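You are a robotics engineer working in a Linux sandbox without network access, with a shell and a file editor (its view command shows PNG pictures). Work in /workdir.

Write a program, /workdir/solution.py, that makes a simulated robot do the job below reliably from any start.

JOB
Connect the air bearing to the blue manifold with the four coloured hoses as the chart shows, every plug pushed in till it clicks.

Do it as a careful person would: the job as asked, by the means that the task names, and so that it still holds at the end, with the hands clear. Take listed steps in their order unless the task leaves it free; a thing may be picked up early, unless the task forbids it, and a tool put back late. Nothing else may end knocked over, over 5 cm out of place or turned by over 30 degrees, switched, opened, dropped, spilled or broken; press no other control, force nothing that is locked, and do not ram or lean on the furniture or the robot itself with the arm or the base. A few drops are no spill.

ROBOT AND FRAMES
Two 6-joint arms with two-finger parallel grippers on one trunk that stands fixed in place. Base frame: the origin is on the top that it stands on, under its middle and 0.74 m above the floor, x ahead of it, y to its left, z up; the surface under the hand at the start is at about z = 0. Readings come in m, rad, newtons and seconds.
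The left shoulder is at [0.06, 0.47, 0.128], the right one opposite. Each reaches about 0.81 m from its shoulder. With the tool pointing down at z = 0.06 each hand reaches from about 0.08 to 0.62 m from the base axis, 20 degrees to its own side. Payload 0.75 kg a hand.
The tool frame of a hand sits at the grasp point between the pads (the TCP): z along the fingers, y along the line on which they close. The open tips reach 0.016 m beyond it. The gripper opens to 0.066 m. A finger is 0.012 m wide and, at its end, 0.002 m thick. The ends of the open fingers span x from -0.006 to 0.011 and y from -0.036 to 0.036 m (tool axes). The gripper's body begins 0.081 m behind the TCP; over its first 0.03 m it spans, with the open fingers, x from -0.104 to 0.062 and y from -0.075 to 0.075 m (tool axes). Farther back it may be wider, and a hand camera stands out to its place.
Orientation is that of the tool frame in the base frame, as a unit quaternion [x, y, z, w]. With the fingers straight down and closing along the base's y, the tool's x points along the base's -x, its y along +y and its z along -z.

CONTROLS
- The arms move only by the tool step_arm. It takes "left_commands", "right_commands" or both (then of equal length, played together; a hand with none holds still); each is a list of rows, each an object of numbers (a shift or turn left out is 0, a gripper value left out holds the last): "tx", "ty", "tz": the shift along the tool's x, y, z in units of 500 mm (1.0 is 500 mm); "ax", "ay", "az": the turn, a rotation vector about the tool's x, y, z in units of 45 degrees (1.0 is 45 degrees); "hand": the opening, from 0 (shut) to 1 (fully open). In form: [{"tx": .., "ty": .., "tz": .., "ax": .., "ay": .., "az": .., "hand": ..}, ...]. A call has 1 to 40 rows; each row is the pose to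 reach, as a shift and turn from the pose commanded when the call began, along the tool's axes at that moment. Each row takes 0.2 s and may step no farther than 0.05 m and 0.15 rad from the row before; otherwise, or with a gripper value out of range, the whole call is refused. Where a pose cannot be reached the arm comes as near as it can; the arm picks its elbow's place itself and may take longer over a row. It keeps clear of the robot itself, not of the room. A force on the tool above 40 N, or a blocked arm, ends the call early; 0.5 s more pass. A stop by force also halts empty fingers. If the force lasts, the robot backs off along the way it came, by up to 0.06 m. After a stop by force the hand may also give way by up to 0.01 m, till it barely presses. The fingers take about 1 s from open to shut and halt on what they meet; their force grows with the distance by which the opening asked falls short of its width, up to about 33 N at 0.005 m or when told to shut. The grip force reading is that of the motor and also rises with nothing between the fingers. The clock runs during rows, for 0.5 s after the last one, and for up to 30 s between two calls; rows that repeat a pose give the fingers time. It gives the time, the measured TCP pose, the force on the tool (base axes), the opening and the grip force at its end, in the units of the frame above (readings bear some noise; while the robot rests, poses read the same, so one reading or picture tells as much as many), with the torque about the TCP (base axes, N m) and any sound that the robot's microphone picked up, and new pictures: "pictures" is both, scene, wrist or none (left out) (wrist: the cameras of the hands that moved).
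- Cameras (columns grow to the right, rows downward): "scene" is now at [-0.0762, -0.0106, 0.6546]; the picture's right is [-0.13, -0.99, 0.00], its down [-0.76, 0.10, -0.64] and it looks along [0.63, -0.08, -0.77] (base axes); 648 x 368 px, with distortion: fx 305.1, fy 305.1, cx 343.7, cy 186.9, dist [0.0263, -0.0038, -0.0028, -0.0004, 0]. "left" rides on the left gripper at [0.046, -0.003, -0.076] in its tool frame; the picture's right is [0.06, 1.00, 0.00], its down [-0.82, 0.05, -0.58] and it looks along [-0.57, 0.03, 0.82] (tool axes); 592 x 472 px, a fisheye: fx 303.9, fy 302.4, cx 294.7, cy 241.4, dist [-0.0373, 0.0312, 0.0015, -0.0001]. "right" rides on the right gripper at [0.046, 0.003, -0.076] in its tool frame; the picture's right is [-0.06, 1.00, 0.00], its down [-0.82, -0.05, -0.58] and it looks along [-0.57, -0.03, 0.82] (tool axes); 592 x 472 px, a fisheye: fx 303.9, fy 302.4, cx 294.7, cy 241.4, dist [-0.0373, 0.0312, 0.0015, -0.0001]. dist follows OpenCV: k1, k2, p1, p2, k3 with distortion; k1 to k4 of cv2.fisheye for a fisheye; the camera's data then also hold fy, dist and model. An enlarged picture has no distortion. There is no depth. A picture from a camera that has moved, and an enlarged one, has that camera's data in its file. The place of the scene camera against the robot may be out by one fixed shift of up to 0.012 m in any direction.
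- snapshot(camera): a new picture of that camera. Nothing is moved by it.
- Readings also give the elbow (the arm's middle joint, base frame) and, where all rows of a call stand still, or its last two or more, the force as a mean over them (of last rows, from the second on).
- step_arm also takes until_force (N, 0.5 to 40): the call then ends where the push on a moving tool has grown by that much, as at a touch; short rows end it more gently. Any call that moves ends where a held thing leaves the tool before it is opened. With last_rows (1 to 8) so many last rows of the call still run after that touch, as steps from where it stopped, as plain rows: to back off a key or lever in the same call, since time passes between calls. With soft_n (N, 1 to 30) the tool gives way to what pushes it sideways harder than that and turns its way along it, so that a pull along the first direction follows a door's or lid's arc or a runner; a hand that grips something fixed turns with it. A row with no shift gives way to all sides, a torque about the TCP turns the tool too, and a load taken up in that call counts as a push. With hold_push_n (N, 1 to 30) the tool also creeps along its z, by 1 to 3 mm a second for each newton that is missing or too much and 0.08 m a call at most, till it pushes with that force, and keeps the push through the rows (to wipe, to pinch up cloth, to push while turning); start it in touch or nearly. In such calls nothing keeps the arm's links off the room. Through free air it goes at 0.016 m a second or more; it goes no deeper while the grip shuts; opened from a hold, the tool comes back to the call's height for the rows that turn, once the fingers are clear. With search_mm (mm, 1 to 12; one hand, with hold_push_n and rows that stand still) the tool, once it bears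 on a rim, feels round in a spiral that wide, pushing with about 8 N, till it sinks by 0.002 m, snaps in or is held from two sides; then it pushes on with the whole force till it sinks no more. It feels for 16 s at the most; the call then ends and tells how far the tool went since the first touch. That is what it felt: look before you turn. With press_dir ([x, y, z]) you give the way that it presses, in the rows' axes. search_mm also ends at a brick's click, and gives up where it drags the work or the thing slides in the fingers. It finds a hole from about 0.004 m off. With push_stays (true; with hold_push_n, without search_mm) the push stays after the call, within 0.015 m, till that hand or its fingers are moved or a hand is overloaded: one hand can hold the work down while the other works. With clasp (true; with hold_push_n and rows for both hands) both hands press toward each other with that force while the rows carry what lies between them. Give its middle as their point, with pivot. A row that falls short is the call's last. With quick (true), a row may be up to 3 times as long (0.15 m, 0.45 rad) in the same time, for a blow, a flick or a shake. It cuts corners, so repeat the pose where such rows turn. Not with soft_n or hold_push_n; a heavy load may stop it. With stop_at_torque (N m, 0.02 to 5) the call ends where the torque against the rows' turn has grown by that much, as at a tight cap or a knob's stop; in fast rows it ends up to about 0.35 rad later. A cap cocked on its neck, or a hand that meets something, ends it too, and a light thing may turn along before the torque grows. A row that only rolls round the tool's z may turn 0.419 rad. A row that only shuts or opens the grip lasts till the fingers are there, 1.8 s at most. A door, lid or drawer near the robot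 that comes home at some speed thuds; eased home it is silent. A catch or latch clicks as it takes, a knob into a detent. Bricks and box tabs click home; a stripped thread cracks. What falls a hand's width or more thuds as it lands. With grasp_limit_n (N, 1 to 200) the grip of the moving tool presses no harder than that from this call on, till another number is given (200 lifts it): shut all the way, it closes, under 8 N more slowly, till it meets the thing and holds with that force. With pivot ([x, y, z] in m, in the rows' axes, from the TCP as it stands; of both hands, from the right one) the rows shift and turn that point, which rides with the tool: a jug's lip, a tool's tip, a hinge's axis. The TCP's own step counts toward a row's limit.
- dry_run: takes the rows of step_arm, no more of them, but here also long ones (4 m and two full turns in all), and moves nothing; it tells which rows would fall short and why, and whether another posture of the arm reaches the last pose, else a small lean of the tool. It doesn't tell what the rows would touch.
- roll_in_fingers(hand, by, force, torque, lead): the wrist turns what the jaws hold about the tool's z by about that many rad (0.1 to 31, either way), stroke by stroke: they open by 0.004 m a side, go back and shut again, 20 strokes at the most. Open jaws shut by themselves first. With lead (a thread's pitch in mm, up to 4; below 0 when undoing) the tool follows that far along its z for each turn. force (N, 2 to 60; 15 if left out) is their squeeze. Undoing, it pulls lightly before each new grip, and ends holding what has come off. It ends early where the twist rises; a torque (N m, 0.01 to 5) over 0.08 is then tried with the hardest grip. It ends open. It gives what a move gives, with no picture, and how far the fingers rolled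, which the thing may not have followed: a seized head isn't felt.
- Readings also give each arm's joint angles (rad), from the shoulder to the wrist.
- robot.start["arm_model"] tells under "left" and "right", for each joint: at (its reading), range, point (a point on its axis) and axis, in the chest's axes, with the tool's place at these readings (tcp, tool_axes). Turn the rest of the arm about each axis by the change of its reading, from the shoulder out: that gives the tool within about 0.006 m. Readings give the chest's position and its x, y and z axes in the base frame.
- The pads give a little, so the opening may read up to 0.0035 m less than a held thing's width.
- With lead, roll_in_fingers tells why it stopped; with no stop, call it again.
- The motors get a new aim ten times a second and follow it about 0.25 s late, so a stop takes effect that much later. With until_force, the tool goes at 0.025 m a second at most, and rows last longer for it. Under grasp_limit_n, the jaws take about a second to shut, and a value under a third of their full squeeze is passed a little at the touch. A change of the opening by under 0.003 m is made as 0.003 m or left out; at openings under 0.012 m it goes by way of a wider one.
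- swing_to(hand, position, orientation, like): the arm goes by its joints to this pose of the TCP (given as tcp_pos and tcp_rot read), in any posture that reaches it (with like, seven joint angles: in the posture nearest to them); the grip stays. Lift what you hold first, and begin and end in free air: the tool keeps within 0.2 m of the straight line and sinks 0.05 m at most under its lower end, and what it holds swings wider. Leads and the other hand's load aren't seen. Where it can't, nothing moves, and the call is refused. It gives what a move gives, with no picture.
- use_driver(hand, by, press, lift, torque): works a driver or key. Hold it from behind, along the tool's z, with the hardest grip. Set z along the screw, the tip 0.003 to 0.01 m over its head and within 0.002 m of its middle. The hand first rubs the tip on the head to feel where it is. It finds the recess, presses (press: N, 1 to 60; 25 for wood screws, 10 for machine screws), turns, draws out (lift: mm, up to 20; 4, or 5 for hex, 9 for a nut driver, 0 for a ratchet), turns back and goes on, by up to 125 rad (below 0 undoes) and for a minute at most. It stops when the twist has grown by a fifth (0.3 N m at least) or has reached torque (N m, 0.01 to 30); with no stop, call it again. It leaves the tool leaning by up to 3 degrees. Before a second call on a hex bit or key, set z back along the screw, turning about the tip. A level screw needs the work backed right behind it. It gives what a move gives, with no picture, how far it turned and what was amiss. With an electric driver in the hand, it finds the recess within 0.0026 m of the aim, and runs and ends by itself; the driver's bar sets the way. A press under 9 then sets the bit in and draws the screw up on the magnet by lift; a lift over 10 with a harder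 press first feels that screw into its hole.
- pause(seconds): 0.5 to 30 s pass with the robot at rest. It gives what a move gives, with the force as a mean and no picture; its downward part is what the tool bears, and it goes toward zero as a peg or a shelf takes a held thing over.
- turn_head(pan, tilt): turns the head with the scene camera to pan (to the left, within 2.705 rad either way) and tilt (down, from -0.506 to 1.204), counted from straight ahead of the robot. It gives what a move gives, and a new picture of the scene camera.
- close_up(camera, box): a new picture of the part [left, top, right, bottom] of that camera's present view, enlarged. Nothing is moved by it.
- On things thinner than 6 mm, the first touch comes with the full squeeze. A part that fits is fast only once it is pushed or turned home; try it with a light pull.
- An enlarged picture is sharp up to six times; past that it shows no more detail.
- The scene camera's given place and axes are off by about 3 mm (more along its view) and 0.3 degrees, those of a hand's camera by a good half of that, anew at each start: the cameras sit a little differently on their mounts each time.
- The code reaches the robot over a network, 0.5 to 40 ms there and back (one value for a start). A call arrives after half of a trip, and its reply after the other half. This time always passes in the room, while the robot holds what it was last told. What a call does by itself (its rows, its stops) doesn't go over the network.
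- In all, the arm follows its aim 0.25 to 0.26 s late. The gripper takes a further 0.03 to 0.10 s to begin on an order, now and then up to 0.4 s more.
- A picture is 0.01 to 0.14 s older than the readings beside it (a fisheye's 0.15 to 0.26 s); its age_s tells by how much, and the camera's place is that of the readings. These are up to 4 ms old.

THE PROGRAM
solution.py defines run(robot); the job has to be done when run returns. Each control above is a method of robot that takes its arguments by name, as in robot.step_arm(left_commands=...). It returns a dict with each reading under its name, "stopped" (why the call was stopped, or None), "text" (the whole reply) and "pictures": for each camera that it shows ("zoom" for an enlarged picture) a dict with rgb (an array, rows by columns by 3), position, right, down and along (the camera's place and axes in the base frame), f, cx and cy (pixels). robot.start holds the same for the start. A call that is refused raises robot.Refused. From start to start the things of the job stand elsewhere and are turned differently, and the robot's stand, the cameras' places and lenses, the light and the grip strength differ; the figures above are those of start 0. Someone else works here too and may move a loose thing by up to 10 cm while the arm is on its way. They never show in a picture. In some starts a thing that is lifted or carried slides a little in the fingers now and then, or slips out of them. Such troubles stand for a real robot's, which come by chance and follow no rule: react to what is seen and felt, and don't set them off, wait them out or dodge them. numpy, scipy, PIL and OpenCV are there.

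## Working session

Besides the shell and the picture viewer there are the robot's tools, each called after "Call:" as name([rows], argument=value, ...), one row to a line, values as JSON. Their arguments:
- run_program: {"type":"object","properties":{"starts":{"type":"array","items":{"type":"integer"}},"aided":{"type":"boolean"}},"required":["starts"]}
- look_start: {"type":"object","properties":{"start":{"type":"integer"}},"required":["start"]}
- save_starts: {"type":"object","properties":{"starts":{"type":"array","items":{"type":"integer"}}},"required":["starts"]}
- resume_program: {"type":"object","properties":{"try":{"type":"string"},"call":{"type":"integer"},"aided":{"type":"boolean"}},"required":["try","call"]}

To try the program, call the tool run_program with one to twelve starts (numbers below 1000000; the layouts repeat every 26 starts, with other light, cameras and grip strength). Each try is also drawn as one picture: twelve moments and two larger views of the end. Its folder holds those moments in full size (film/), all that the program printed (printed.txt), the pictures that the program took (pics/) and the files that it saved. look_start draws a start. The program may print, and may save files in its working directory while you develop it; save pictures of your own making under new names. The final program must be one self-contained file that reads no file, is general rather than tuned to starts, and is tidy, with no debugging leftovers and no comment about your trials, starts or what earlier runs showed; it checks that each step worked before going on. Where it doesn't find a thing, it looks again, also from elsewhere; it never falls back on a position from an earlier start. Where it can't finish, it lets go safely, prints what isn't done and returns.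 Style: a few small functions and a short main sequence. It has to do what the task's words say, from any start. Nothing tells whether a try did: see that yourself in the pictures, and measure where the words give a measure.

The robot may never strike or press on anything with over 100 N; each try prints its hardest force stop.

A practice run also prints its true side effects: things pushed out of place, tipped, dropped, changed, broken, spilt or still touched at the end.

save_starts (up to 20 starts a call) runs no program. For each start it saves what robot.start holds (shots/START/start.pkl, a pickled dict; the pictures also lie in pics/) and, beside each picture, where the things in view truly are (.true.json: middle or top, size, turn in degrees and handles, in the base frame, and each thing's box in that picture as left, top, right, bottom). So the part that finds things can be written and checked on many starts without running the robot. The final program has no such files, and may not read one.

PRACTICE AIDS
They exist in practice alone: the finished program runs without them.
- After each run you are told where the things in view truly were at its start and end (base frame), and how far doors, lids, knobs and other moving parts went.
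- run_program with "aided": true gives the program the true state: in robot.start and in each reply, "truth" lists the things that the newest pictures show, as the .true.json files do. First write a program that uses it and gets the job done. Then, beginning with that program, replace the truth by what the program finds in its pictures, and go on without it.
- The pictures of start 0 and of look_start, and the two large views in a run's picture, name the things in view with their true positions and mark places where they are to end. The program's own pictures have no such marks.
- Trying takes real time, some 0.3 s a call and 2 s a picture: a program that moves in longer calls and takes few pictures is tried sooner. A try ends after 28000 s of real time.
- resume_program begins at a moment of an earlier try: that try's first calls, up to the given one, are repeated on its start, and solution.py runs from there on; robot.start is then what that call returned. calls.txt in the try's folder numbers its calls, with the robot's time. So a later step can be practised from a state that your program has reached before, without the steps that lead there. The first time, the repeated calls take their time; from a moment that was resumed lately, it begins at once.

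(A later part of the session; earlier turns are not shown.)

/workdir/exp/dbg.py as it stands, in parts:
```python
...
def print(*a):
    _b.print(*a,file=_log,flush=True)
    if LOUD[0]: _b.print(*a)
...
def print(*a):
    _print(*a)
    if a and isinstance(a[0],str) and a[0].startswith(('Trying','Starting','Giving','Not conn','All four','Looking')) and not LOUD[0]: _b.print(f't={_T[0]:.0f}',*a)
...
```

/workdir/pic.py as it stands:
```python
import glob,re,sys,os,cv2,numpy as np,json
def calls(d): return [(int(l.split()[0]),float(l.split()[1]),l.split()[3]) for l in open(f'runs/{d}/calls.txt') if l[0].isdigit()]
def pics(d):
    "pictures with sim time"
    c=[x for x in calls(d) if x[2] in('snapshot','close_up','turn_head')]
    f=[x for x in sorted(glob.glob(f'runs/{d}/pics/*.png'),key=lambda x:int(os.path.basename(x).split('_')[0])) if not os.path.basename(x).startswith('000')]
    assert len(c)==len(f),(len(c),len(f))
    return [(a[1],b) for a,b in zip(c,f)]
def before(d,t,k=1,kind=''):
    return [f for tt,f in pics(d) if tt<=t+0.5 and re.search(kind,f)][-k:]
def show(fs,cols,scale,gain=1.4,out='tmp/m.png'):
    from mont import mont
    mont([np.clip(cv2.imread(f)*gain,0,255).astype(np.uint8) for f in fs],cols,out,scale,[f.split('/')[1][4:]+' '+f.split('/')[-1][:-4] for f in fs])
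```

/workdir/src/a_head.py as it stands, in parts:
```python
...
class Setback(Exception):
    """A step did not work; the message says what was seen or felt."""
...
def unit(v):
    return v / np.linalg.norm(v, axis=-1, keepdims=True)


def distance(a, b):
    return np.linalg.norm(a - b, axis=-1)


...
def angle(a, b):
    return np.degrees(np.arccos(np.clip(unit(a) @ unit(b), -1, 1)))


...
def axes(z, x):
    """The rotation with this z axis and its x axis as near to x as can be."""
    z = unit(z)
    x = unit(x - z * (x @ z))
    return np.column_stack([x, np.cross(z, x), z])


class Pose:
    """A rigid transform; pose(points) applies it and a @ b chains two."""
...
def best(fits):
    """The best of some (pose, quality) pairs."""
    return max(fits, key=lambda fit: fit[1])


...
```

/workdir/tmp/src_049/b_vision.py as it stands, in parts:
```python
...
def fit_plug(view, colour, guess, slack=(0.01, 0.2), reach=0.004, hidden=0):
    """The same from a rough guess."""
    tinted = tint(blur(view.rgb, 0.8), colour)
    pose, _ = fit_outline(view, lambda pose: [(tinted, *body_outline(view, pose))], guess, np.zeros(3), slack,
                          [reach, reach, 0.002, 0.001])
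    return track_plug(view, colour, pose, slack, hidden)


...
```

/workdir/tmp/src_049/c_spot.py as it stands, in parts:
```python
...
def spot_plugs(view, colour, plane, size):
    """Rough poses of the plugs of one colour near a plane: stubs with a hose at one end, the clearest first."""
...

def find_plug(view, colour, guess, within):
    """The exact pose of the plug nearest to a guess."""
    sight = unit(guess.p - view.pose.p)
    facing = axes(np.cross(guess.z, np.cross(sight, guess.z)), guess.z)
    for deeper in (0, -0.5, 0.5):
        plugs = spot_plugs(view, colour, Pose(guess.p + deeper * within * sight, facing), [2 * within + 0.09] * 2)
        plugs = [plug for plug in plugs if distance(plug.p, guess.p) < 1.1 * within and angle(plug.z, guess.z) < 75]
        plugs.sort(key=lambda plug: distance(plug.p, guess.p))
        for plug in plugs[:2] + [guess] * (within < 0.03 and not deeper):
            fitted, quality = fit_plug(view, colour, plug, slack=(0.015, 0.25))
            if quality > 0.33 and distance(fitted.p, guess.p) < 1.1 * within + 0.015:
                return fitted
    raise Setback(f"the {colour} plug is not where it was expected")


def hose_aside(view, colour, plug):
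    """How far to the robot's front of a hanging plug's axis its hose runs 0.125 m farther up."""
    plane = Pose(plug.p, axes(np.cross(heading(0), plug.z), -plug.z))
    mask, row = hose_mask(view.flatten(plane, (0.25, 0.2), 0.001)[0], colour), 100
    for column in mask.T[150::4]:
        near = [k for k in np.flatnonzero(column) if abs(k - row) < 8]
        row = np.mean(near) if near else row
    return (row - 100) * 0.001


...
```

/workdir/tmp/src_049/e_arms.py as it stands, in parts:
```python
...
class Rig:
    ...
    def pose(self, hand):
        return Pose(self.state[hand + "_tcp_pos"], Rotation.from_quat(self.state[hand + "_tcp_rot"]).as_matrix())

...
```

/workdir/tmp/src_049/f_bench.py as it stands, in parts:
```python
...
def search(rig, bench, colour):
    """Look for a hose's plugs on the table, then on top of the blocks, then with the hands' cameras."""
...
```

View /workdir/tmp/m.png

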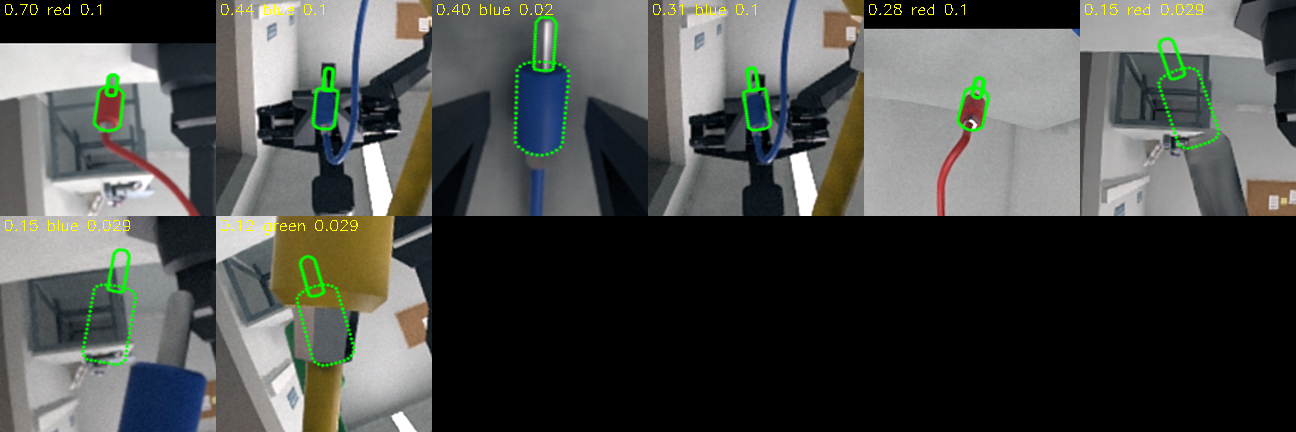

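```bash
cd /workdir && python3 - <<'E'
p='src/c_spot.py'; s=open(p).read()
old=s[s.index('def find_plug'):s.index('def hose_aside')]
new='''def find_plug(view, colour, guess, within):
    """The exact pose of the plug nearest to a guess; a faint one counts only where no clear one is seen."""
    sight, fits = unit(guess.p - view.pose.p), [(guess, 0)]
    facing = axes(np.cross(guess.z, np.cross(sight, guess.z)), guess.z)
    for deeper in (0, -0.5, 0.5):
        plugs = spot_plugs(view, colour, Pose(guess.p + deeper * within * sight, facing), [2 * within + 0.09] * 2)
        plugs = [plug for plug in plugs if distance(plug.p, guess.p) < 1.1 * within and angle(plug.z, guess.z) < 75]
        plugs.sort(key=lambda plug: distance(plug.p, guess.p))
        for plug in plugs[:2] + [guess] * (within < 0.03 and not deeper):
            fitted, quality = fit_plug(view, colour, plug, slack=(0.015, 0.25))
            if distance(fitted.p, guess.p) < 1.1 * within + 0.015:
                if quality > 0.33:
                    return fitted
                fits.append((fitted, quality))
    fitted, quality = best(fits)
    if quality < 0.22:
        raise Setback(f"the {colour} plug is not where it was expected")
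    return fitted


'''
open(p,'w').write(s.replace(old,new))
E
./mk.sh; python3 - <<'E'
import re,glob,numpy as np
# margins of other quality thresholds in natural runs
q=[];home=[]
for f in glob.glob('runs/05[01]_start*/log.txt')+glob.glob('runs/046_start*/log.txt'):
    v=[float(m) for m in re.findall(r'look \w+ off .*? q \[(.*?)\]',open(f).read())]
    q.append((np.percentile(v,[5,25,50]).round(2).tolist(),sum(x<=0.22 for x in v),len(v),f[5:-8]))
for x in sorted(q)[:8]: print(x)
E
```

```text
Traceback (most recent call last):
  File "<stdin>", line 5, in <module>
ValueError: could not convert string to float: '0.81 0.69'
```

```bash
cd /workdir && python3 - <<'E'
import re,glob,numpy as np
q=[]
for f in glob.glob('runs/05[01]_start*/log.txt')+glob.glob('runs/049_start*/log.txt'):
    v=[(float(z),float(m)) for z,m in re.findall(r'look \w+ off \[.*?(-?[\d.]+) *\] .*? q \[(.*?)\]',open(f).read())]
    a=[m for z,m in v if z>-13]
    q.append((np.percentile(a,[5,25,50]).round(2).tolist(),sum(x<=0.22 for x in a),len(a),f[5:-8]))
for x in sorted(q)[:8]: print(x)
print(sorted(q)[-1])
E
```

```text
([0.13, 0.42, 0.52], 23, 234, '050_start2608')
([0.27, 0.36, 0.46], 7, 219, '049_start27')
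([0.3, 0.41, 0.47], 4, 123, '051_start2614')
([0.3, 0.42, 0.48], 5, 154, '049_start25')
([0.3, 0.44, 0.52], 2, 151, '049_start29')
([0.31, 0.43, 0.52], 1, 140, '051_start2607')
([0.31, 0.44, 0.53], 3, 167, '050_start2604')
([0.32, 0.42, 0.52], 1, 176, '049_start15')
([0.39, 0.45, 0.54], 0, 161, '049_start8')
```

```bash
cd /workdir && sed -n '/^t=91/,/^t=125/p' runs/050_start2608/log.txt | grep -v "^pic" | cut -c1-150 | head -60; python3 - <<'E'
from pic import *
P=pics('050_start2608'); fs=[f for t,f in P if 90<t<160 and 'zoom' in f][::6][:8]; show(fs,4,0.55)
E
```

```text
t=91.2 r [ 0.319 -0.089  0.076] err [-4.3 -3.  -5.9] 0.8° F [-6.7, -7.4, 1.9] op 0.0143 q [ 1.19  0.68 -1.81]
    look right off [-5.2 -6.   8.9] tilt [-0.2 -2.4] q [0.73] E [-2.2  0.3  3.2] lean 52 p [2.8 1.2 9.4]
t=92.8 r [ 0.324 -0.083  0.071] err [-0.2  1.8  0.1] 0.4° F [-6.3, -5.6, 2.5] op 0.0143 q [ 1.28  0.68 -1.9 ]
    look right off [0.5 1.1 4.8] tilt [-0.  -0.3] q [0.7] E [-1.9  0.4  3.1] lean 51 p [2.7 1.3 9.4]
t=94.2 r [ 0.325 -0.082  0.072] err [1.8 2.3 3.8] 0.4° F [-1.3, -0.7, 4.2] op 0.0143 q [ 1.29  0.68 -1.92]
    look right off [2.1 2.8 4.8] tilt [0.2 0.7] q [0.69] E [-1.8  0.3  3.2] lean 51 p [2.8 1.4 9.6]
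t=95.8 r [ 0.325 -0.083  0.07 ] err [1.5 1.3 0.8] 0.6° F [2.5, 1.1, 2.5] op 0.0143 q [ 1.29  0.68 -1.92]
    look right off [1.5 1.5 3.6] tilt [-0. -0.] q [0.6] E [-1.9  0.3  3.2] lean 51 p [2.6 1.2 9.5]
t=97.4 r [ 0.322 -0.085  0.067] err [-0.9 -0.7 -1.8] 0.4° F [2.4, 2.3, 3.4] op 0.0143 q [ 1.3   0.68 -1.93]
    look right off [-1.1 -1.1 -0.2] tilt [-0.  -0.3] q [0.62] E [-1.9  0.4  3.3] lean 51 p [2.8 1.4 9.4]
t=98.8 r [ 0.322 -0.086  0.066] err [-1.5 -2.  -3. ] 0.4° F [0.3, -0.5, -1.1] op 0.0143 q [ 1.29  0.68 -1.92]
    look right off [-1.6 -2.9 -0.9] tilt [-0.2 -2.6] q [0.6] E [-1.9  0.4  3.3] lean 53 p [ 2.3  1.3 10. ]
t=100.2 r [ 0.323 -0.086  0.067] err [-0.7 -2.6 -2.5] 0.5° F [-5.6, -4.7, -0.7] op 0.0143 q [ 1.28  0.68 -1.9 ]
    look right off [-1.1 -1.5 -0.5] tilt [-0.6 -0.6] q [0.66] E [-1.9  0.3  3.4] lean 51 p [ 2.5  1.3 10. ]
t=101.9 r [ 0.325 -0.084  0.069] err [ 1.1 -0.2 -0.3] 0.2° F [-6.3, -3.7, -0.7] op 0.0143 q [ 1.27  0.68 -1.88]
    look right off [ 1.1 -0.3  1.9] tilt [-0.8 -0.8] q [0.55] E [-2.   0.4  3.2] lean 51 p [2.5 1.3 9.9]
t=103.5 r [ 0.325 -0.083  0.069] err [1.  0.8 3.4] 0.2° F [-5.3, -5.4, 2.1] op 0.0143 q [ 1.27  0.68 -1.89]
    look right off [1.  0.3 2.2] tilt [-0.6 -0.9] q [0.58] E [-1.9  0.3  3.2] lean 52 p [2.8 1.4 9.5]
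t=104.8 r [ 0.325 -0.082  0.069] err [1.3 1.8 2.5] 0.4° F [-1.6, -2.5, 3.6] op 0.0143 q [ 1.29  0.67 -1.91]
    look right off [1.4 2.1 1.6] tilt [-0.5 -0.6] q [0.58] E [-1.9  0.3  3.2] lean 52 p [2.8 1.5 9.5]
t=106.1 r [ 0.324 -0.083  0.067] err [ 0.3  1.3 -1.8] 0.2° F [4.3, 3.0, -0.3] op 0.0143 q [ 1.29  0.67 -1.91]
    look right off [0.5 1.7 0.2] tilt [-0.3 -0.1] q [0.65] E [-1.9  0.3  3.3] lean 51 p [2.6 1.4 9.7]
t=107.7 r [ 0.323 -0.084  0.066] err [-1.   0.7 -3.6] 0.3° F [5.5, 5.6, -2.0] op 0.0143 q [ 1.29  0.67 -1.91]
    look right off [-0.7  1.4 -1.4] tilt [-0.1  1.3] q [0.58] E [-1.9  0.4  3.3] lean 49 p [2.5 1.4 9.5]
t=109.3 r [ 0.323 -0.085  0.065] err [-0.3 -0.2 -3.8] 0.4° F [7.4, 7.1, -5.2] op 0.0143 q [ 1.28  0.67 -1.9 ]
    look right off [-0.6 -1.5 -1.7] tilt [-0.4 -0.9] q [0.61] E [-1.9  0.4  3.3] lean 51 p [2.5 1.3 9.3]
t=111.1 r [ 0.323 -0.086  0.067] err [-1.  -2.4 -2.3] 0.3° F [1.5, 2.8, -6.8] op 0.0143 q [ 1.26  0.68 -1.88]
    look right off [-1.3 -2.4 -0.6] tilt [-0.9 -0.7] q [0.74] E [-2.   0.4  3.4] lean 51 p [2.9 1.3 9.7]
t=112.7 r [ 0.324 -0.086  0.068] err [-0.4 -2.2 -1.5] 0.5° F [-0.1, 0.7, -6.7] op 0.0143 q [ 1.25  0.68 -1.86]
    look right off [-1. -2.  1.] tilt [-1.1 -1. ] q [0.58] E [-1.9  0.4  3.2] lean 51 p [2.5 1.6 9.5]
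t=114.5 r [ 0.325 -0.084  0.07 ] err [ 0.2 -0.6  1.3] 0.2° F [-1.4, -0.9, -6.3] op 0.0143 q [ 1.24  0.68 -1.84]
    look right off [ 0.2 -0.8  3.1] tilt [-1.3 -1. ] q [0.53] E [-2.   0.3  3.2] lean 51 p [2.5 1.4 9.9]
t=116.3 r [ 0.324 -0.083  0.071] err [-0.2  0.6  4.2] 0.4° F [-2.6, -3.6, -1.6] op 0.0143 q [ 1.24  0.68 -1.85]
    look right off [0.1 0.8 4.2] tilt [-1.  -1.4] q [0.66] E [-1.9  0.3  3.2] lean 52 p [2.4 1.2 9.6]
t=118.0 r [ 0.325 -0.08   0.074] err [1.2 4.3 5.7] 0.9° F [3.7, 3.9, 1.4] op 0.0146 q [ 1.31  0.68 -1.94]
    look right off [2.1 3.8 6.6] tilt [ 0.8 -0.1] q [0.75] E [-1.8  0.3  3.2] lean 52 p [2.6 1.4 9.8]
t=119.6 r [ 0.325 -0.084  0.071] err [ 1.8 -0.1  0.2] 0.8° F [3.7, 3.9, 1.3] op 0.0146 q [ 1.34  0.68 -1.96]
    look right off [2.5 0.1 3.6] tilt [0.4 0.9] q [0.69] E [-1.8  0.4  3.3] lean 51 p [2.5 1.3 9.5]
t=121.1 r [ 0.324 -0.085  0.069] err [ 1.  -0.9  0.4] 0.2° F [3.5, 1.4, 1.5] op 0.0146 q [ 1.34  0.68 -1.97]
    look right off [ 0.6 -0.9  2.2] tilt [-0.   0.8] q [0.6] E [-1.8  0.3  3.3] lean 51 p [2.6 1.5 9.5]
t=122.7 r [ 0.324 -0.085  0.069] err [ 0.5 -0.6  2.9] 0.2° F [0.3, -0.6, 3.8] op 0.0146 q [ 1.35  0.68 -1.98]
    look right off [ 0.6 -0.4  2.1] tilt [0.  1.1] q [0.59] E [-1.7  0.3  3.3] lean 51 p [2.6 1.4 9.4]
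t=124.2 r [ 0.322 -0.084  0.067] err [-0.8  1.2  0.2] 0.3° F [1.5, -0.7, 5.8] op 0.0146 q [ 1.36  0.68 -1.99]
    look right off [-0.7  0.7 -0.8] tilt [0.2 0.8] q [0.67] E [-1.8  0.4  3.4] lean 52 p [2.6 1.5 9.4]
t=125.7 r [ 0.322 -0.083  0.067] err [-0.6  0.9  3. ] 0.0° F [-2.2, -3.6, 9.1] op 0.0146 q [ 1.37  0.68 -2.  ]
```

View /workdir/tmp/m.png

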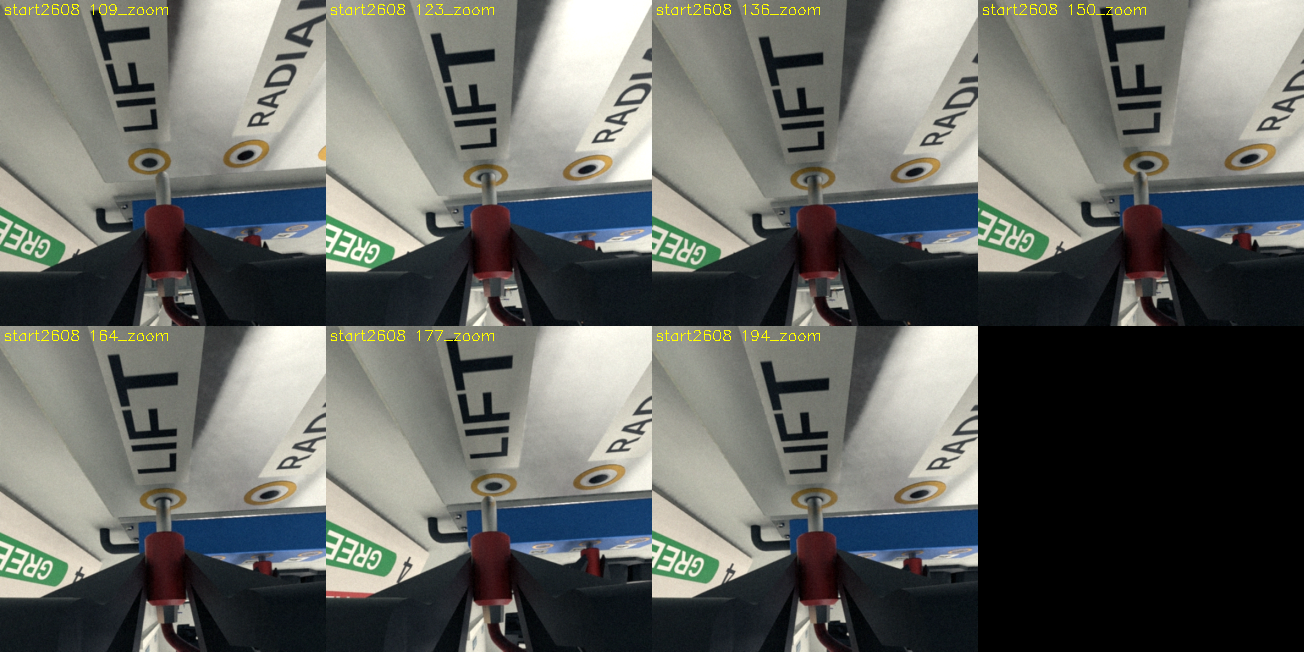

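```bash
cd /workdir && python3 - <<'E'
import re
from pic import *
col=None;T=[];t=0
for l in open('runs/050_start2608/log.txt'):
    if l.startswith('====='): col=l.split()[1]
    m=re.match(r't=([\d.]+)',l)
    if m: t=float(m[1])
    m=re.search(r'look (\w+) off \[(.*?)\] .*? q \[(.*?)\]',l)
    if m and float(m[3])<=0.22: print(t,col,m[1],m[2],m[3]); T.append(t)
fs=[before('050_start2608',t,1,'zoom')[0] for t in T[1::3][:8]]; show(fs,4,0.55)
E
```

```text
179.0 red right  0.1  1.2 -8.3 0.01
485.1 blue right -0.2  1.1 -8.8 0.15
498.0 blue right -0.1  1.3 -9.1 0.17
500.6 blue right -0.2  1.5 -9.9 0.1
503.2 blue right  -0.1   2.1 -10.8 0.11
505.7 blue right  -0.2   1.7 -11.4 0.11
508.3 blue right  -0.4   2.5 -11.2 0.11
510.8 blue right  -0.2   2.4 -11.2 0.12
513.0 blue right  -0.    2.2 -11.3 0.12
515.8 blue right  -0.1   2.2 -11.5 0.18
518.4 blue right  -0.    2.1 -11.5 0.14
520.7 blue right   0.    2.  -11.5 0.16
523.3 blue right   0.1   2.3 -11.5 0.14
526.0 blue right   0.2   2.5 -11.5 0.11
528.4 blue right   0.1   2.4 -11.6 0.11
530.8 blue right   0.    2.4 -11.7 0.15
536.2 blue right  -0.8  -0.3 -11.7 0.07
546.2 blue right   1.6 -11.1  -8.6 0.13
549.6 blue right  1.7 -9.3 -3.2 0.21
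552.9 blue right -0.2  0.2 -4.  0.02
555.5 blue right -0.3  1.4 -4.5 0.13
558.1 blue right  0.3  1.9 -3.1 0.22
618.5 blue right  0.3  1.8 -8.6 0.08
```

View /workdir/tmp/m.png

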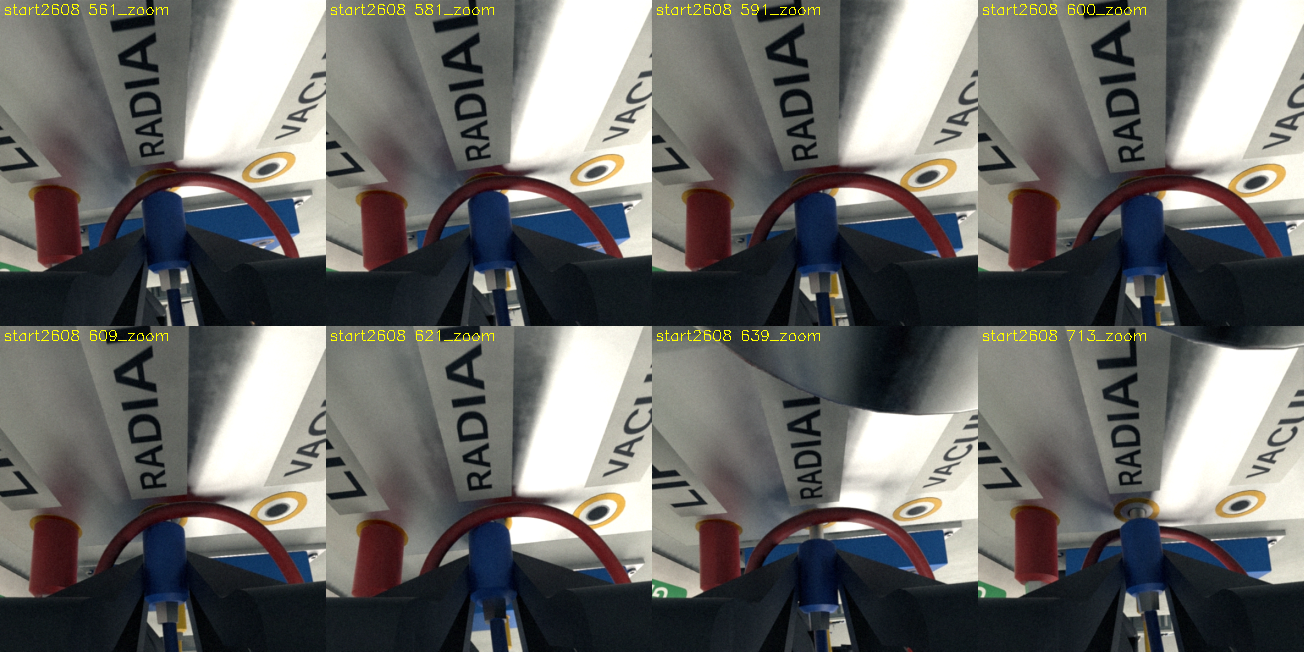

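Call:
run_program(starts=[2634,2660,2686,2626,2652,2627,2653,2644,2670,2623,2625,2643])

```text
start 2634: the program ran to its end; ended at 1651 s after 1283 calls; force stops 0; side effects: none; picture: runs/052_start2634/film.png
truly, at the start (base frame, m): blue test hose middle [0.369, 0.256, 0.004]; blue hose plug middle [0.3, 0.188, 0.008], turned 142.0 degrees; blue hose plug middle [0.358, 0.16, 0.008], turned 153.0 degrees; yellow test hose middle [0.115, -0.3, 0.004]; yellow hose plug middle [0.081, -0.21, 0.008], turned 178.0 degrees; yellow hose plug middle [0.144, -0.208, 0.008], turned 6.0 degrees; red test hose middle [0.22, 0.053, 0.027]; red hose plug middle [0.128, 0.029, 0.008], turned -37.0 degrees; red hose plug middle [0.18, -0.013, 0.008], turned -28.0 degrees; green test hose middle [0.349, -0.361, 0.004]; green hose plug middle [0.32, -0.268, 0.008], turned 174.0 degrees; green hose plug middle [0.384, -0.27, 0.008], turned 171.0 degrees; hose chart middle [0.529, -0.03, 0.133], turned -92.0 degrees
truly, at the end (base frame, m): blue test hose middle [0.307, -0.024, 0.133]; blue hose plug middle [0.291, -0.085, 0.046], turned 13.0 degrees; blue hose plug middle [0.333, 0.035, 0.046], turned 12.0 degrees; yellow test hose middle [0.245, -0.024, 0.131]; yellow hose plug middle [0.291, 0.035, 0.046], turned 150.0 degrees; yellow hose plug middle [0.207, -0.085, 0.046], turned 170.0 degrees; red test hose middle [0.323, -0.012, 0.101]; red hose plug middle [0.333, -0.085, 0.046], turned 77.0 degrees; red hose plug middle [0.249, 0.035, 0.046], turned -93.0 degrees; green test hose middle [0.22, -0.026, 0.133]; green hose plug middle [0.207, 0.035, 0.046], turned 148.0 degrees; green hose plug middle [0.249, -0.085, 0.046], turned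 165.0 degrees
t=76 Trying again: the hand pushes the red hose away.
t=132 Trying again: the red plug is not where it was expected.
t=185 Trying again: the hand pushes the red hose away.
t=237 Trying again: the hand pushes the red hose away.
t=290 Trying again: the hand pushes the red hose away.
t=334 Starting over: the red plugs do not come to sit well in the fingers.
t=395 Trying again: the hand pushes the red hose away.
t=427 Trying again: the hand pushes the red hose away.
t=625 Trying again: the red plug is not where it was expected.
t=648 Starting over: the red plugs do not come to sit well in the fingers.
t=683 Trying again: the red plug is not where it was expected.
t=712 Trying again: the red plug is not where it was expected.
t=742 Trying again: the red plug is not where it was expected.
t=794 Trying again: the hand pushes the red hose away.
t=826 Trying again: the red plug is not where it was expected.
t=861 Trying again: the hand pushes the red hose away.
t=894 Trying again: the hand pushes the red hose away.
t=929 Trying again: the hand pushes the red hose away.
t=964 Trying again: the hand pushes the red hose away.
t=996 Trying again: the hand pushes the red hose away.
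t=1029 Trying again: the hand pushes the red hose away.
t=1053 Starting over: the red plugs do not come to sit well in the fingers.
t=1650 All four hoses are connected.

start 2660: the program ran to its end; ended at 860 s after 889 calls; force stops 0; side effects: none; picture: runs/052_start2660/film.png
truly, at the start (base frame, m): blue test hose middle [0.369, 0.256, 0.004]; blue hose plug middle [0.3, 0.188, 0.008], turned 142.0 degrees; blue hose plug middle [0.358, 0.16, 0.008], turned 153.0 degrees; yellow test hose middle [0.115, -0.3, 0.004]; yellow hose plug middle [0.081, -0.21, 0.008], turned 178.0 degrees; yellow hose plug middle [0.144, -0.208, 0.008], turned 6.0 degrees; red test hose middle [0.22, 0.053, 0.027]; red hose plug middle [0.128, 0.029, 0.008], turned -37.0 degrees; red hose plug middle [0.18, -0.013, 0.008], turned -28.0 degrees; green test hose middle [0.349, -0.361, 0.004]; green hose plug middle [0.32, -0.268, 0.008], turned 174.0 degrees; green hose plug middle [0.384, -0.27, 0.008], turned 171.0 degrees; hose chart middle [0.529, -0.03, 0.133], turned -92.0 degrees
truly, at the end (base frame, m): blue test hose middle [0.306, -0.023, 0.133]; blue hose plug middle [0.291, -0.085, 0.046], turned 20.0 degrees; blue hose plug middle [0.333, 0.035, 0.046], turned 10.0 degrees; yellow test hose middle [0.256, -0.026, 0.131]; yellow hose plug middle [0.207, -0.085, 0.046], turned 14.0 degrees; yellow hose plug middle [0.291, 0.035, 0.046], turned 26.0 degrees; red test hose middle [0.261, -0.047, 0.072]; red hose plug middle [0.249, 0.035, 0.046], turned -169.0 degrees; red hose plug middle [0.333, -0.085, 0.046], turned 135.0 degrees; green test hose middle [0.22, -0.027, 0.133]; green hose plug middle [0.207, 0.035, 0.046], turned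 170.0 degrees; green hose plug middle [0.249, -0.085, 0.046], turned 170.0 degrees
t=860 All four hoses are connected.

start 2686: the program ran to its end; ended at 750 s after 780 calls; force stops 0; side effects: none; picture: runs/052_start2686/film.png
truly, at the start (base frame, m): blue test hose middle [0.369, 0.256, 0.004]; blue hose plug middle [0.3, 0.188, 0.008], turned 142.0 degrees; blue hose plug middle [0.358, 0.16, 0.008], turned 153.0 degrees; yellow test hose middle [0.115, -0.3, 0.004]; yellow hose plug middle [0.081, -0.21, 0.008], turned 178.0 degrees; yellow hose plug middle [0.145, -0.208, 0.008], turned 6.0 degrees; red test hose middle [0.22, 0.053, 0.027]; red hose plug middle [0.128, 0.029, 0.008], turned -37.0 degrees; red hose plug middle [0.18, -0.013, 0.008], turned -28.0 degrees; green test hose middle [0.349, -0.36, 0.004]; green hose plug middle [0.32, -0.268, 0.008], turned 174.0 degrees; green hose plug middle [0.384, -0.27, 0.008], turned 171.0 degrees; hose chart middle [0.529, -0.03, 0.133], turned -92.0 degrees
truly, at the end (base frame, m): blue test hose middle [0.303, -0.023, 0.133]; blue hose plug middle [0.291, -0.085, 0.046], turned 33.0 degrees; blue hose plug middle [0.332, 0.035, 0.046], turned 23.0 degrees; yellow test hose middle [0.257, -0.026, 0.131]; yellow hose plug middle [0.207, -0.085, 0.046], turned 20.0 degrees; yellow hose plug middle [0.291, 0.035, 0.046], turned 21.0 degrees; red test hose middle [0.262, -0.047, 0.072]; red hose plug middle [0.249, 0.035, 0.046], turned -171.0 degrees; red hose plug middle [0.333, -0.085, 0.046], turned 136.0 degrees; green test hose middle [0.22, -0.026, 0.133]; green hose plug middle [0.207, 0.035, 0.046], turned 171.0 degrees; green hose plug middle [0.249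, -0.085, 0.046], turned 169.0 degrees
t=750 All four hoses are connected.

start 2626: the program ran to its end; ended at 591 s after 598 calls; force stops 0; side effects: none; picture: runs/052_start2626/film.png
truly, at the start (base frame, m): blue test hose middle [0.381, 0.255, 0.006]; blue hose plug middle [0.427, 0.172, 0.008], turned 36.0 degrees; blue hose plug middle [0.459, 0.204, 0.008], turned 37.0 degrees; yellow test hose middle [0.245, -0.347, 0.004]; yellow hose plug middle [0.189, -0.268, 0.008], turned -167.0 degrees; yellow hose plug middle [0.251, -0.25, 0.008], turned 20.0 degrees; red test hose middle [0.312, 0.272, 0.006]; red hose plug middle [0.251, 0.196, 0.008], turned 161.0 degrees; red hose plug middle [0.317, 0.174, 0.008], turned 164.0 degrees; green test hose middle [0.389, -0.305, 0.004]; green hose plug middle [0.372, -0.21, 0.008], turned 161.0 degrees; green hose plug middle [0.435, -0.22, 0.008], turned 163.0 degrees; hose chart middle [0.617, -0.01, 0.133], turned -88.0 degrees
truly, at the end (base frame, m): blue test hose middle [0.366, 0.023, 0.134]; blue hose plug middle [0.383, 0.085, 0.046], turned 174.0 degrees; blue hose plug middle [0.341, -0.035, 0.046], turned 168.0 degrees; yellow test hose middle [0.307, 0.026, 0.131]; yellow hose plug middle [0.257, -0.035, 0.046], turned 12.0 degrees; yellow hose plug middle [0.341, 0.085, 0.046], turned 21.0 degrees; red test hose middle [0.346, 0.025, 0.131]; red hose plug middle [0.299, 0.085, 0.046], turned 166.0 degrees; red hose plug middle [0.383, -0.035, 0.046], turned 164.0 degrees; green test hose middle [0.268, 0.024, 0.133]; green hose plug middle [0.257, 0.085, 0.046], turned 162.0 degrees; green hose plug middle [0.299, -0.035, 0.046], turned 159.0 degrees
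t=591 All four hoses are connected.

start 2652: the program ran to its end; ended at 598 s after 608 calls; force stops 0; side effects: none; picture: runs/052_start2652/film.png
truly, at the start (base frame, m): blue test hose middle [0.381, 0.255, 0.006]; blue hose plug middle [0.427, 0.172, 0.008], turned 36.0 degrees; blue hose plug middle [0.459, 0.204, 0.008], turned 37.0 degrees; yellow test hose middle [0.245, -0.347, 0.004]; yellow hose plug middle [0.189, -0.268, 0.008], turned -167.0 degrees; yellow hose plug middle [0.251, -0.25, 0.008], turned 20.0 degrees; red test hose middle [0.312, 0.272, 0.006]; red hose plug middle [0.251, 0.196, 0.008], turned 161.0 degrees; red hose plug middle [0.317, 0.174, 0.008], turned 164.0 degrees; green test hose middle [0.389, -0.305, 0.004]; green hose plug middle [0.372, -0.21, 0.008], turned 161.0 degrees; green hose plug middle [0.435, -0.22, 0.008], turned 163.0 degrees; hose chart middle [0.617, -0.01, 0.133], turned -88.0 degrees
truly, at the end (base frame, m): blue test hose middle [0.365, 0.023, 0.134]; blue hose plug middle [0.383, 0.085, 0.046], turned 162.0 degrees; blue hose plug middle [0.341, -0.035, 0.046], turned 166.0 degrees; yellow test hose middle [0.305, 0.027, 0.131]; yellow hose plug middle [0.257, -0.035, 0.046], turned 12.0 degrees; yellow hose plug middle [0.341, 0.085, 0.046], turned 18.0 degrees; red test hose middle [0.346, 0.025, 0.131]; red hose plug middle [0.299, 0.085, 0.046], turned 167.0 degrees; red hose plug middle [0.383, -0.035, 0.047], turned 162.0 degrees; green test hose middle [0.266, 0.023, 0.132]; green hose plug middle [0.257, 0.085, 0.046], turned 167.0 degrees; green hose plug middle [0.299, -0.035, 0.046], turned 165.0 degrees
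t=598 All four hoses are connected.

start 2627: the program ran to its end; ended at 671 s after 655 calls; force stops 0; side effects: none; picture: runs/052_start2627/film.png
truly, at the start (base frame, m): blue test hose middle [0.467, 0.248, 0.004]; blue hose plug middle [0.402, 0.181, 0.008], turned 146.0 degrees; blue hose plug middle [0.457, 0.15, 0.008], turned 150.0 degrees; yellow test hose middle [0.288, -0.36, 0.004]; yellow hose plug middle [0.292, -0.263, 0.008], turned 155.0 degrees; yellow hose plug middle [0.351, -0.287, 0.008], turned -17.0 degrees; red test hose middle [0.151, 0.172, 0.004]; red hose plug middle [0.15, 0.076, 0.008], turned 19.0 degrees; red hose plug middle [0.21, 0.096, 0.008], turned -163.0 degrees; green test hose middle [0.476, -0.362, 0.004]; green hose plug middle [0.45, -0.268, 0.008], turned 172.0 degrees; green hose plug middle [0.514, -0.273, 0.008], turned 169.0 degrees; hose chart middle [0.635, 0.073, 0.133], turned -80.0 degrees
truly, at the end (base frame, m): blue test hose middle [0.416, 0.028, 0.133]; blue hose plug middle [0.433, 0.085, 0.046], turned 172.0 degrees; blue hose plug middle [0.391, -0.035, 0.046], turned 177.0 degrees; yellow test hose middle [0.353, 0.027, 0.131]; yellow hose plug middle [0.307, -0.035, 0.046], turned -10.0 degrees; yellow hose plug middle [0.391, 0.085, 0.046], turned 0.0 degrees; red test hose middle [0.401, 0.027, 0.13]; red hose plug middle [0.349, 0.085, 0.046], turned 170.0 degrees; red hose plug middle [0.433, -0.035, 0.046], turned 152.0 degrees; green test hose middle [0.319, 0.024, 0.133]; green hose plug middle [0.307, 0.085, 0.046], turned 161.0 degrees; green hose plug middle [0.349, -0.035, 0.046], turned 160.0 degrees
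t=671 All four hoses are connected.

start 2653: the program ran to its end; ended at 612 s after 599 calls; force stops 0; side effects: none; picture: runs/052_start2653/film.png
truly, at the start (base frame, m): blue test hose middle [0.467, 0.248, 0.004]; blue hose plug middle [0.402, 0.181, 0.008], turned 146.0 degrees; blue hose plug middle [0.457, 0.15, 0.008], turned 150.0 degrees; yellow test hose middle [0.288, -0.36, 0.004]; yellow hose plug middle [0.292, -0.263, 0.008], turned 155.0 degrees; yellow hose plug middle [0.351, -0.287, 0.008], turned -17.0 degrees; red test hose middle [0.151, 0.172, 0.004]; red hose plug middle [0.15, 0.076, 0.008], turned 19.0 degrees; red hose plug middle [0.21, 0.096, 0.008], turned -163.0 degrees; green test hose middle [0.476, -0.362, 0.004]; green hose plug middle [0.45, -0.268, 0.008], turned 172.0 degrees; green hose plug middle [0.514, -0.273, 0.008], turned 169.0 degrees; hose chart middle [0.635, 0.073, 0.133], turned -80.0 degrees
truly, at the end (base frame, m): blue test hose middle [0.418, 0.027, 0.133]; blue hose plug middle [0.433, 0.085, 0.046], turned 173.0 degrees; blue hose plug middle [0.391, -0.035, 0.046], turned 161.0 degrees; yellow test hose middle [0.355, 0.027, 0.131]; yellow hose plug middle [0.307, -0.035, 0.046], turned 12.0 degrees; yellow hose plug middle [0.391, 0.085, 0.046], turned 30.0 degrees; red test hose middle [0.402, 0.027, 0.13]; red hose plug middle [0.349, 0.085, 0.046], turned 170.0 degrees; red hose plug middle [0.433, -0.035, 0.046], turned 156.0 degrees; green test hose middle [0.321, 0.024, 0.133]; green hose plug middle [0.307, 0.085, 0.046], turned 158.0 degrees; green hose plug middle [0.349, -0.035, 0.046], turned 168.0 degrees
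t=612 All four hoses are connected.

start 2644: the program ran to its end; ended at 612 s after 606 calls; force stops 0; side effects: none; picture: runs/052_start2644/film.png
truly, at the start (base frame, m): blue test hose middle [0.298, 0.245, 0.004]; blue hose plug middle [0.329, 0.15, 0.008], turned -145.0 degrees; blue hose plug middle [0.388, 0.203, 0.008], turned -136.0 degrees; yellow test hose middle [0.232, -0.392, 0.004]; yellow hose plug middle [0.187, -0.306, 0.008], turned -175.0 degrees; yellow hose plug middle [0.251, -0.297, 0.008], turned 12.0 degrees; red test hose middle [0.216, 0.306, 0.009]; red hose plug middle [0.193, 0.226, 0.01], turned -169.0 degrees; red hose plug middle [0.219, 0.217, 0.008], turned 177.0 degrees; green test hose middle [0.474, -0.33, 0.004]; green hose plug middle [0.437, -0.24, 0.008], turned 180.0 degrees; green hose plug middle [0.501, -0.237, 0.008], turned 176.0 degrees; hose chart middle [0.586, 0.092, 0.133], turned -98.0 degrees
truly, at the end (base frame, m): blue test hose middle [0.354, 0.024, 0.133]; blue hose plug middle [0.341, -0.035, 0.046], turned -5.0 degrees; blue hose plug middle [0.383, 0.085, 0.046], turned 5.0 degrees; yellow test hose middle [0.309, 0.025, 0.13]; yellow hose plug middle [0.257, -0.035, 0.046], turned 9.0 degrees; yellow hose plug middle [0.341, 0.085, 0.046], turned 25.0 degrees; red test hose middle [0.337, 0.022, 0.131]; red hose plug middle [0.383, -0.035, 0.046], turned -18.0 degrees; red hose plug middle [0.299, 0.085, 0.046], turned 2.0 degrees; green test hose middle [0.266, 0.023, 0.132]; green hose plug middle [0.257, 0.085, 0.046], turned 160.0 degrees; green hose plug middle [0.299, -0.035, 0.046], turned 154.0 degrees
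t=18 Starting over: the fingers missed the red plug.
t=612 All four hoses are connected.

start 2670: the program ran to its end; ended at 646 s after 607 calls; force stops 0; side effects: none; picture: runs/052_start2670/film.png
truly, at the start (base frame, m): blue test hose middle [0.298, 0.245, 0.004]; blue hose plug middle [0.329, 0.15, 0.008], turned -145.0 degrees; blue hose plug middle [0.388, 0.203, 0.008], turned -136.0 degrees; yellow test hose middle [0.232, -0.392, 0.004]; yellow hose plug middle [0.187, -0.306, 0.008], turned -175.0 degrees; yellow hose plug middle [0.251, -0.297, 0.008], turned 12.0 degrees; red test hose middle [0.216, 0.306, 0.009]; red hose plug middle [0.193, 0.226, 0.01], turned -169.0 degrees; red hose plug middle [0.219, 0.217, 0.008], turned 177.0 degrees; green test hose middle [0.474, -0.33, 0.004]; green hose plug middle [0.437, -0.24, 0.008], turned 180.0 degrees; green hose plug middle [0.501, -0.237, 0.008], turned 176.0 degrees; hose chart middle [0.586, 0.092, 0.133], turned -98.0 degrees
truly, at the end (base frame, m): blue test hose middle [0.353, 0.024, 0.133]; blue hose plug middle [0.341, -0.035, 0.046], turned 23.0 degrees; blue hose plug middle [0.383, 0.085, 0.046], turned 13.0 degrees; yellow test hose middle [0.307, 0.024, 0.131]; yellow hose plug middle [0.257, -0.035, 0.046], turned 9.0 degrees; yellow hose plug middle [0.341, 0.085, 0.046], turned 18.0 degrees; red test hose middle [0.331, 0.021, 0.129]; red hose plug middle [0.299, 0.085, 0.046], turned -170.0 degrees; red hose plug middle [0.383, -0.035, 0.046], turned 143.0 degrees; green test hose middle [0.284, 0.023, 0.133]; green hose plug middle [0.299, -0.035, 0.046], turned 11.0 degrees; green hose plug middle [0.257, 0.085, 0.046], turned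 13.0 degrees
t=35 Trying again: the red plug is not where it was expected.
t=63 Trying again: the red plug is not where it was expected.
t=646 All four hoses are connected.

start 2623: the program ran to its end; ended at 621 s after 591 calls; force stops 0; side effects: none; picture: runs/052_start2623/film.png
truly, at the start (base frame, m): blue test hose middle [0.351, 0.272, 0.004]; blue hose plug middle [0.312, 0.184, 0.008], turned 163.0 degrees; blue hose plug middle [0.376, 0.178, 0.008], turned 174.0 degrees; yellow test hose middle [0.239, -0.364, 0.004]; yellow hose plug middle [0.16, -0.308, 0.008], turned -148.0 degrees; yellow hose plug middle [0.212, -0.27, 0.008], turned 40.0 degrees; red test hose middle [0.033, 0.217, 0.004]; red hose plug middle [0.062, 0.125, 0.008], turned 37.0 degrees; red hose plug middle [0.113, 0.163, 0.008], turned -145.0 degrees; green test hose middle [0.35, -0.41, 0.004]; green hose plug middle [0.298, -0.329, 0.008], turned -170.0 degrees; green hose plug middle [0.36, -0.314, 0.008], turned -174.0 degrees
truly, at the end (base frame, m): blue test hose middle [0.318, -0.028, 0.133]; blue hose plug middle [0.333, 0.035, 0.046], turned 170.0 degrees; blue hose plug middle [0.291, -0.085, 0.046], turned -171.0 degrees; yellow test hose middle [0.256, -0.025, 0.131]; yellow hose plug middle [0.207, -0.085, 0.046], turned 24.0 degrees; yellow hose plug middle [0.291, 0.035, 0.046], turned 19.0 degrees; red test hose middle [0.283, -0.028, 0.131]; red hose plug middle [0.333, -0.085, 0.046], turned 22.0 degrees; red hose plug middle [0.249, 0.035, 0.046], turned 11.0 degrees; green test hose middle [0.216, -0.03, 0.132]; green hose plug middle [0.207, 0.035, 0.046], turned -119.0 degrees; green hose plug middle [0.249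, -0.085, 0.046], turned -170.0 degrees
t=488 Trying again: the hand pushes the green hose away.
t=621 All four hoses are connected.

start 2625: the program ran to its end; ended at 580 s after 583 calls; force stops 0; side effects: none; picture: runs/052_start2625/film.png
truly, at the start (base frame, m): blue test hose middle [0.349, 0.212, 0.004]; blue hose plug middle [0.317, 0.121, 0.008], turned 167.0 degrees; blue hose plug middle [0.381, 0.12, 0.008], turned 179.0 degrees; yellow test hose middle [0.294, -0.394, 0.004]; yellow hose plug middle [0.253, -0.306, 0.008], turned -177.0 degrees; yellow hose plug middle [0.317, -0.299, 0.008], turned 10.0 degrees; red test hose middle [0.261, 0.206, 0.004]; red hose plug middle [0.189, 0.141, 0.008], turned -28.0 degrees; red hose plug middle [0.246, 0.111, 0.008], turned 150.0 degrees; green test hose middle [0.537, -0.37, 0.004]; green hose plug middle [0.458, -0.314, 0.008], turned -149.0 degrees; green hose plug middle [0.51, -0.277, 0.008], turned -152.0 degrees; hose chart middle [0.57, -0.007, 0.133], turned -98.0 degrees
truly, at the end (base frame, m): blue test hose middle [0.368, -0.027, 0.133]; blue hose plug middle [0.383, 0.035, 0.046], turned 167.0 degrees; blue hose plug middle [0.341, -0.085, 0.046], turned 160.0 degrees; yellow test hose middle [0.292, -0.021, 0.131]; yellow hose plug middle [0.341, 0.035, 0.046], turned 158.0 degrees; yellow hose plug middle [0.257, -0.085, 0.046], turned 166.0 degrees; red test hose middle [0.349, -0.023, 0.131]; red hose plug middle [0.299, 0.035, 0.046], turned 172.0 degrees; red hose plug middle [0.383, -0.085, 0.046], turned 169.0 degrees; green test hose middle [0.268, -0.027, 0.133]; green hose plug middle [0.257, 0.035, 0.046], turned 166.0 degrees; green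 hose plug middle [0.299, -0.085, 0.046], turned 166.0 degrees
t=580 All four hoses are connected.

start 2643: the program ran to its end; ended at 560 s after 545 calls; force stops 0; side effects: none; picture: runs/052_start2643/film.png
truly, at the start (base frame, m): blue test hose middle [0.387, 0.194, 0.004]; blue hose plug middle [0.319, 0.124, 0.008], turned 143.0 degrees; blue hose plug middle [0.377, 0.097, 0.008], turned 154.0 degrees; yellow test hose middle [0.051, -0.265, 0.004]; yellow hose plug middle [0.081, -0.174, 0.008], turned 139.0 degrees; yellow hose plug middle [0.132, -0.213, 0.008], turned -33.0 degrees; red test hose middle [0.103, 0.164, 0.004]; red hose plug middle [0.135, 0.073, 0.008], turned 39.0 degrees; red hose plug middle [0.185, 0.113, 0.008], turned -143.0 degrees; green test hose middle [0.31, -0.426, 0.004]; green hose plug middle [0.321, -0.329, 0.008], turned 151.0 degrees; green hose plug middle [0.378, -0.357, 0.008], turned 147.0 degrees; hose chart middle [0.562, -0.024, 0.133], turned -92.0 degrees
truly, at the end (base frame, m): blue test hose middle [0.318, -0.027, 0.134]; blue hose plug middle [0.333, 0.035, 0.046], turned 171.0 degrees; blue hose plug middle [0.291, -0.085, 0.046], turned 169.0 degrees; yellow test hose middle [0.242, -0.021, 0.131]; yellow hose plug middle [0.291, 0.035, 0.046], turned 153.0 degrees; yellow hose plug middle [0.207, -0.085, 0.046], turned 168.0 degrees; red test hose middle [0.298, -0.024, 0.131]; red hose plug middle [0.249, 0.035, 0.046], turned 166.0 degrees; red hose plug middle [0.333, -0.085, 0.046], turned 160.0 degrees; green test hose middle [0.235, -0.024, 0.133]; green hose plug middle [0.249, -0.085, 0.046], turned 13.0 degrees; green hose plug middle [0.207, 0.035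, 0.046], turned 15.0 degrees
t=560 All four hoses are connected.
```

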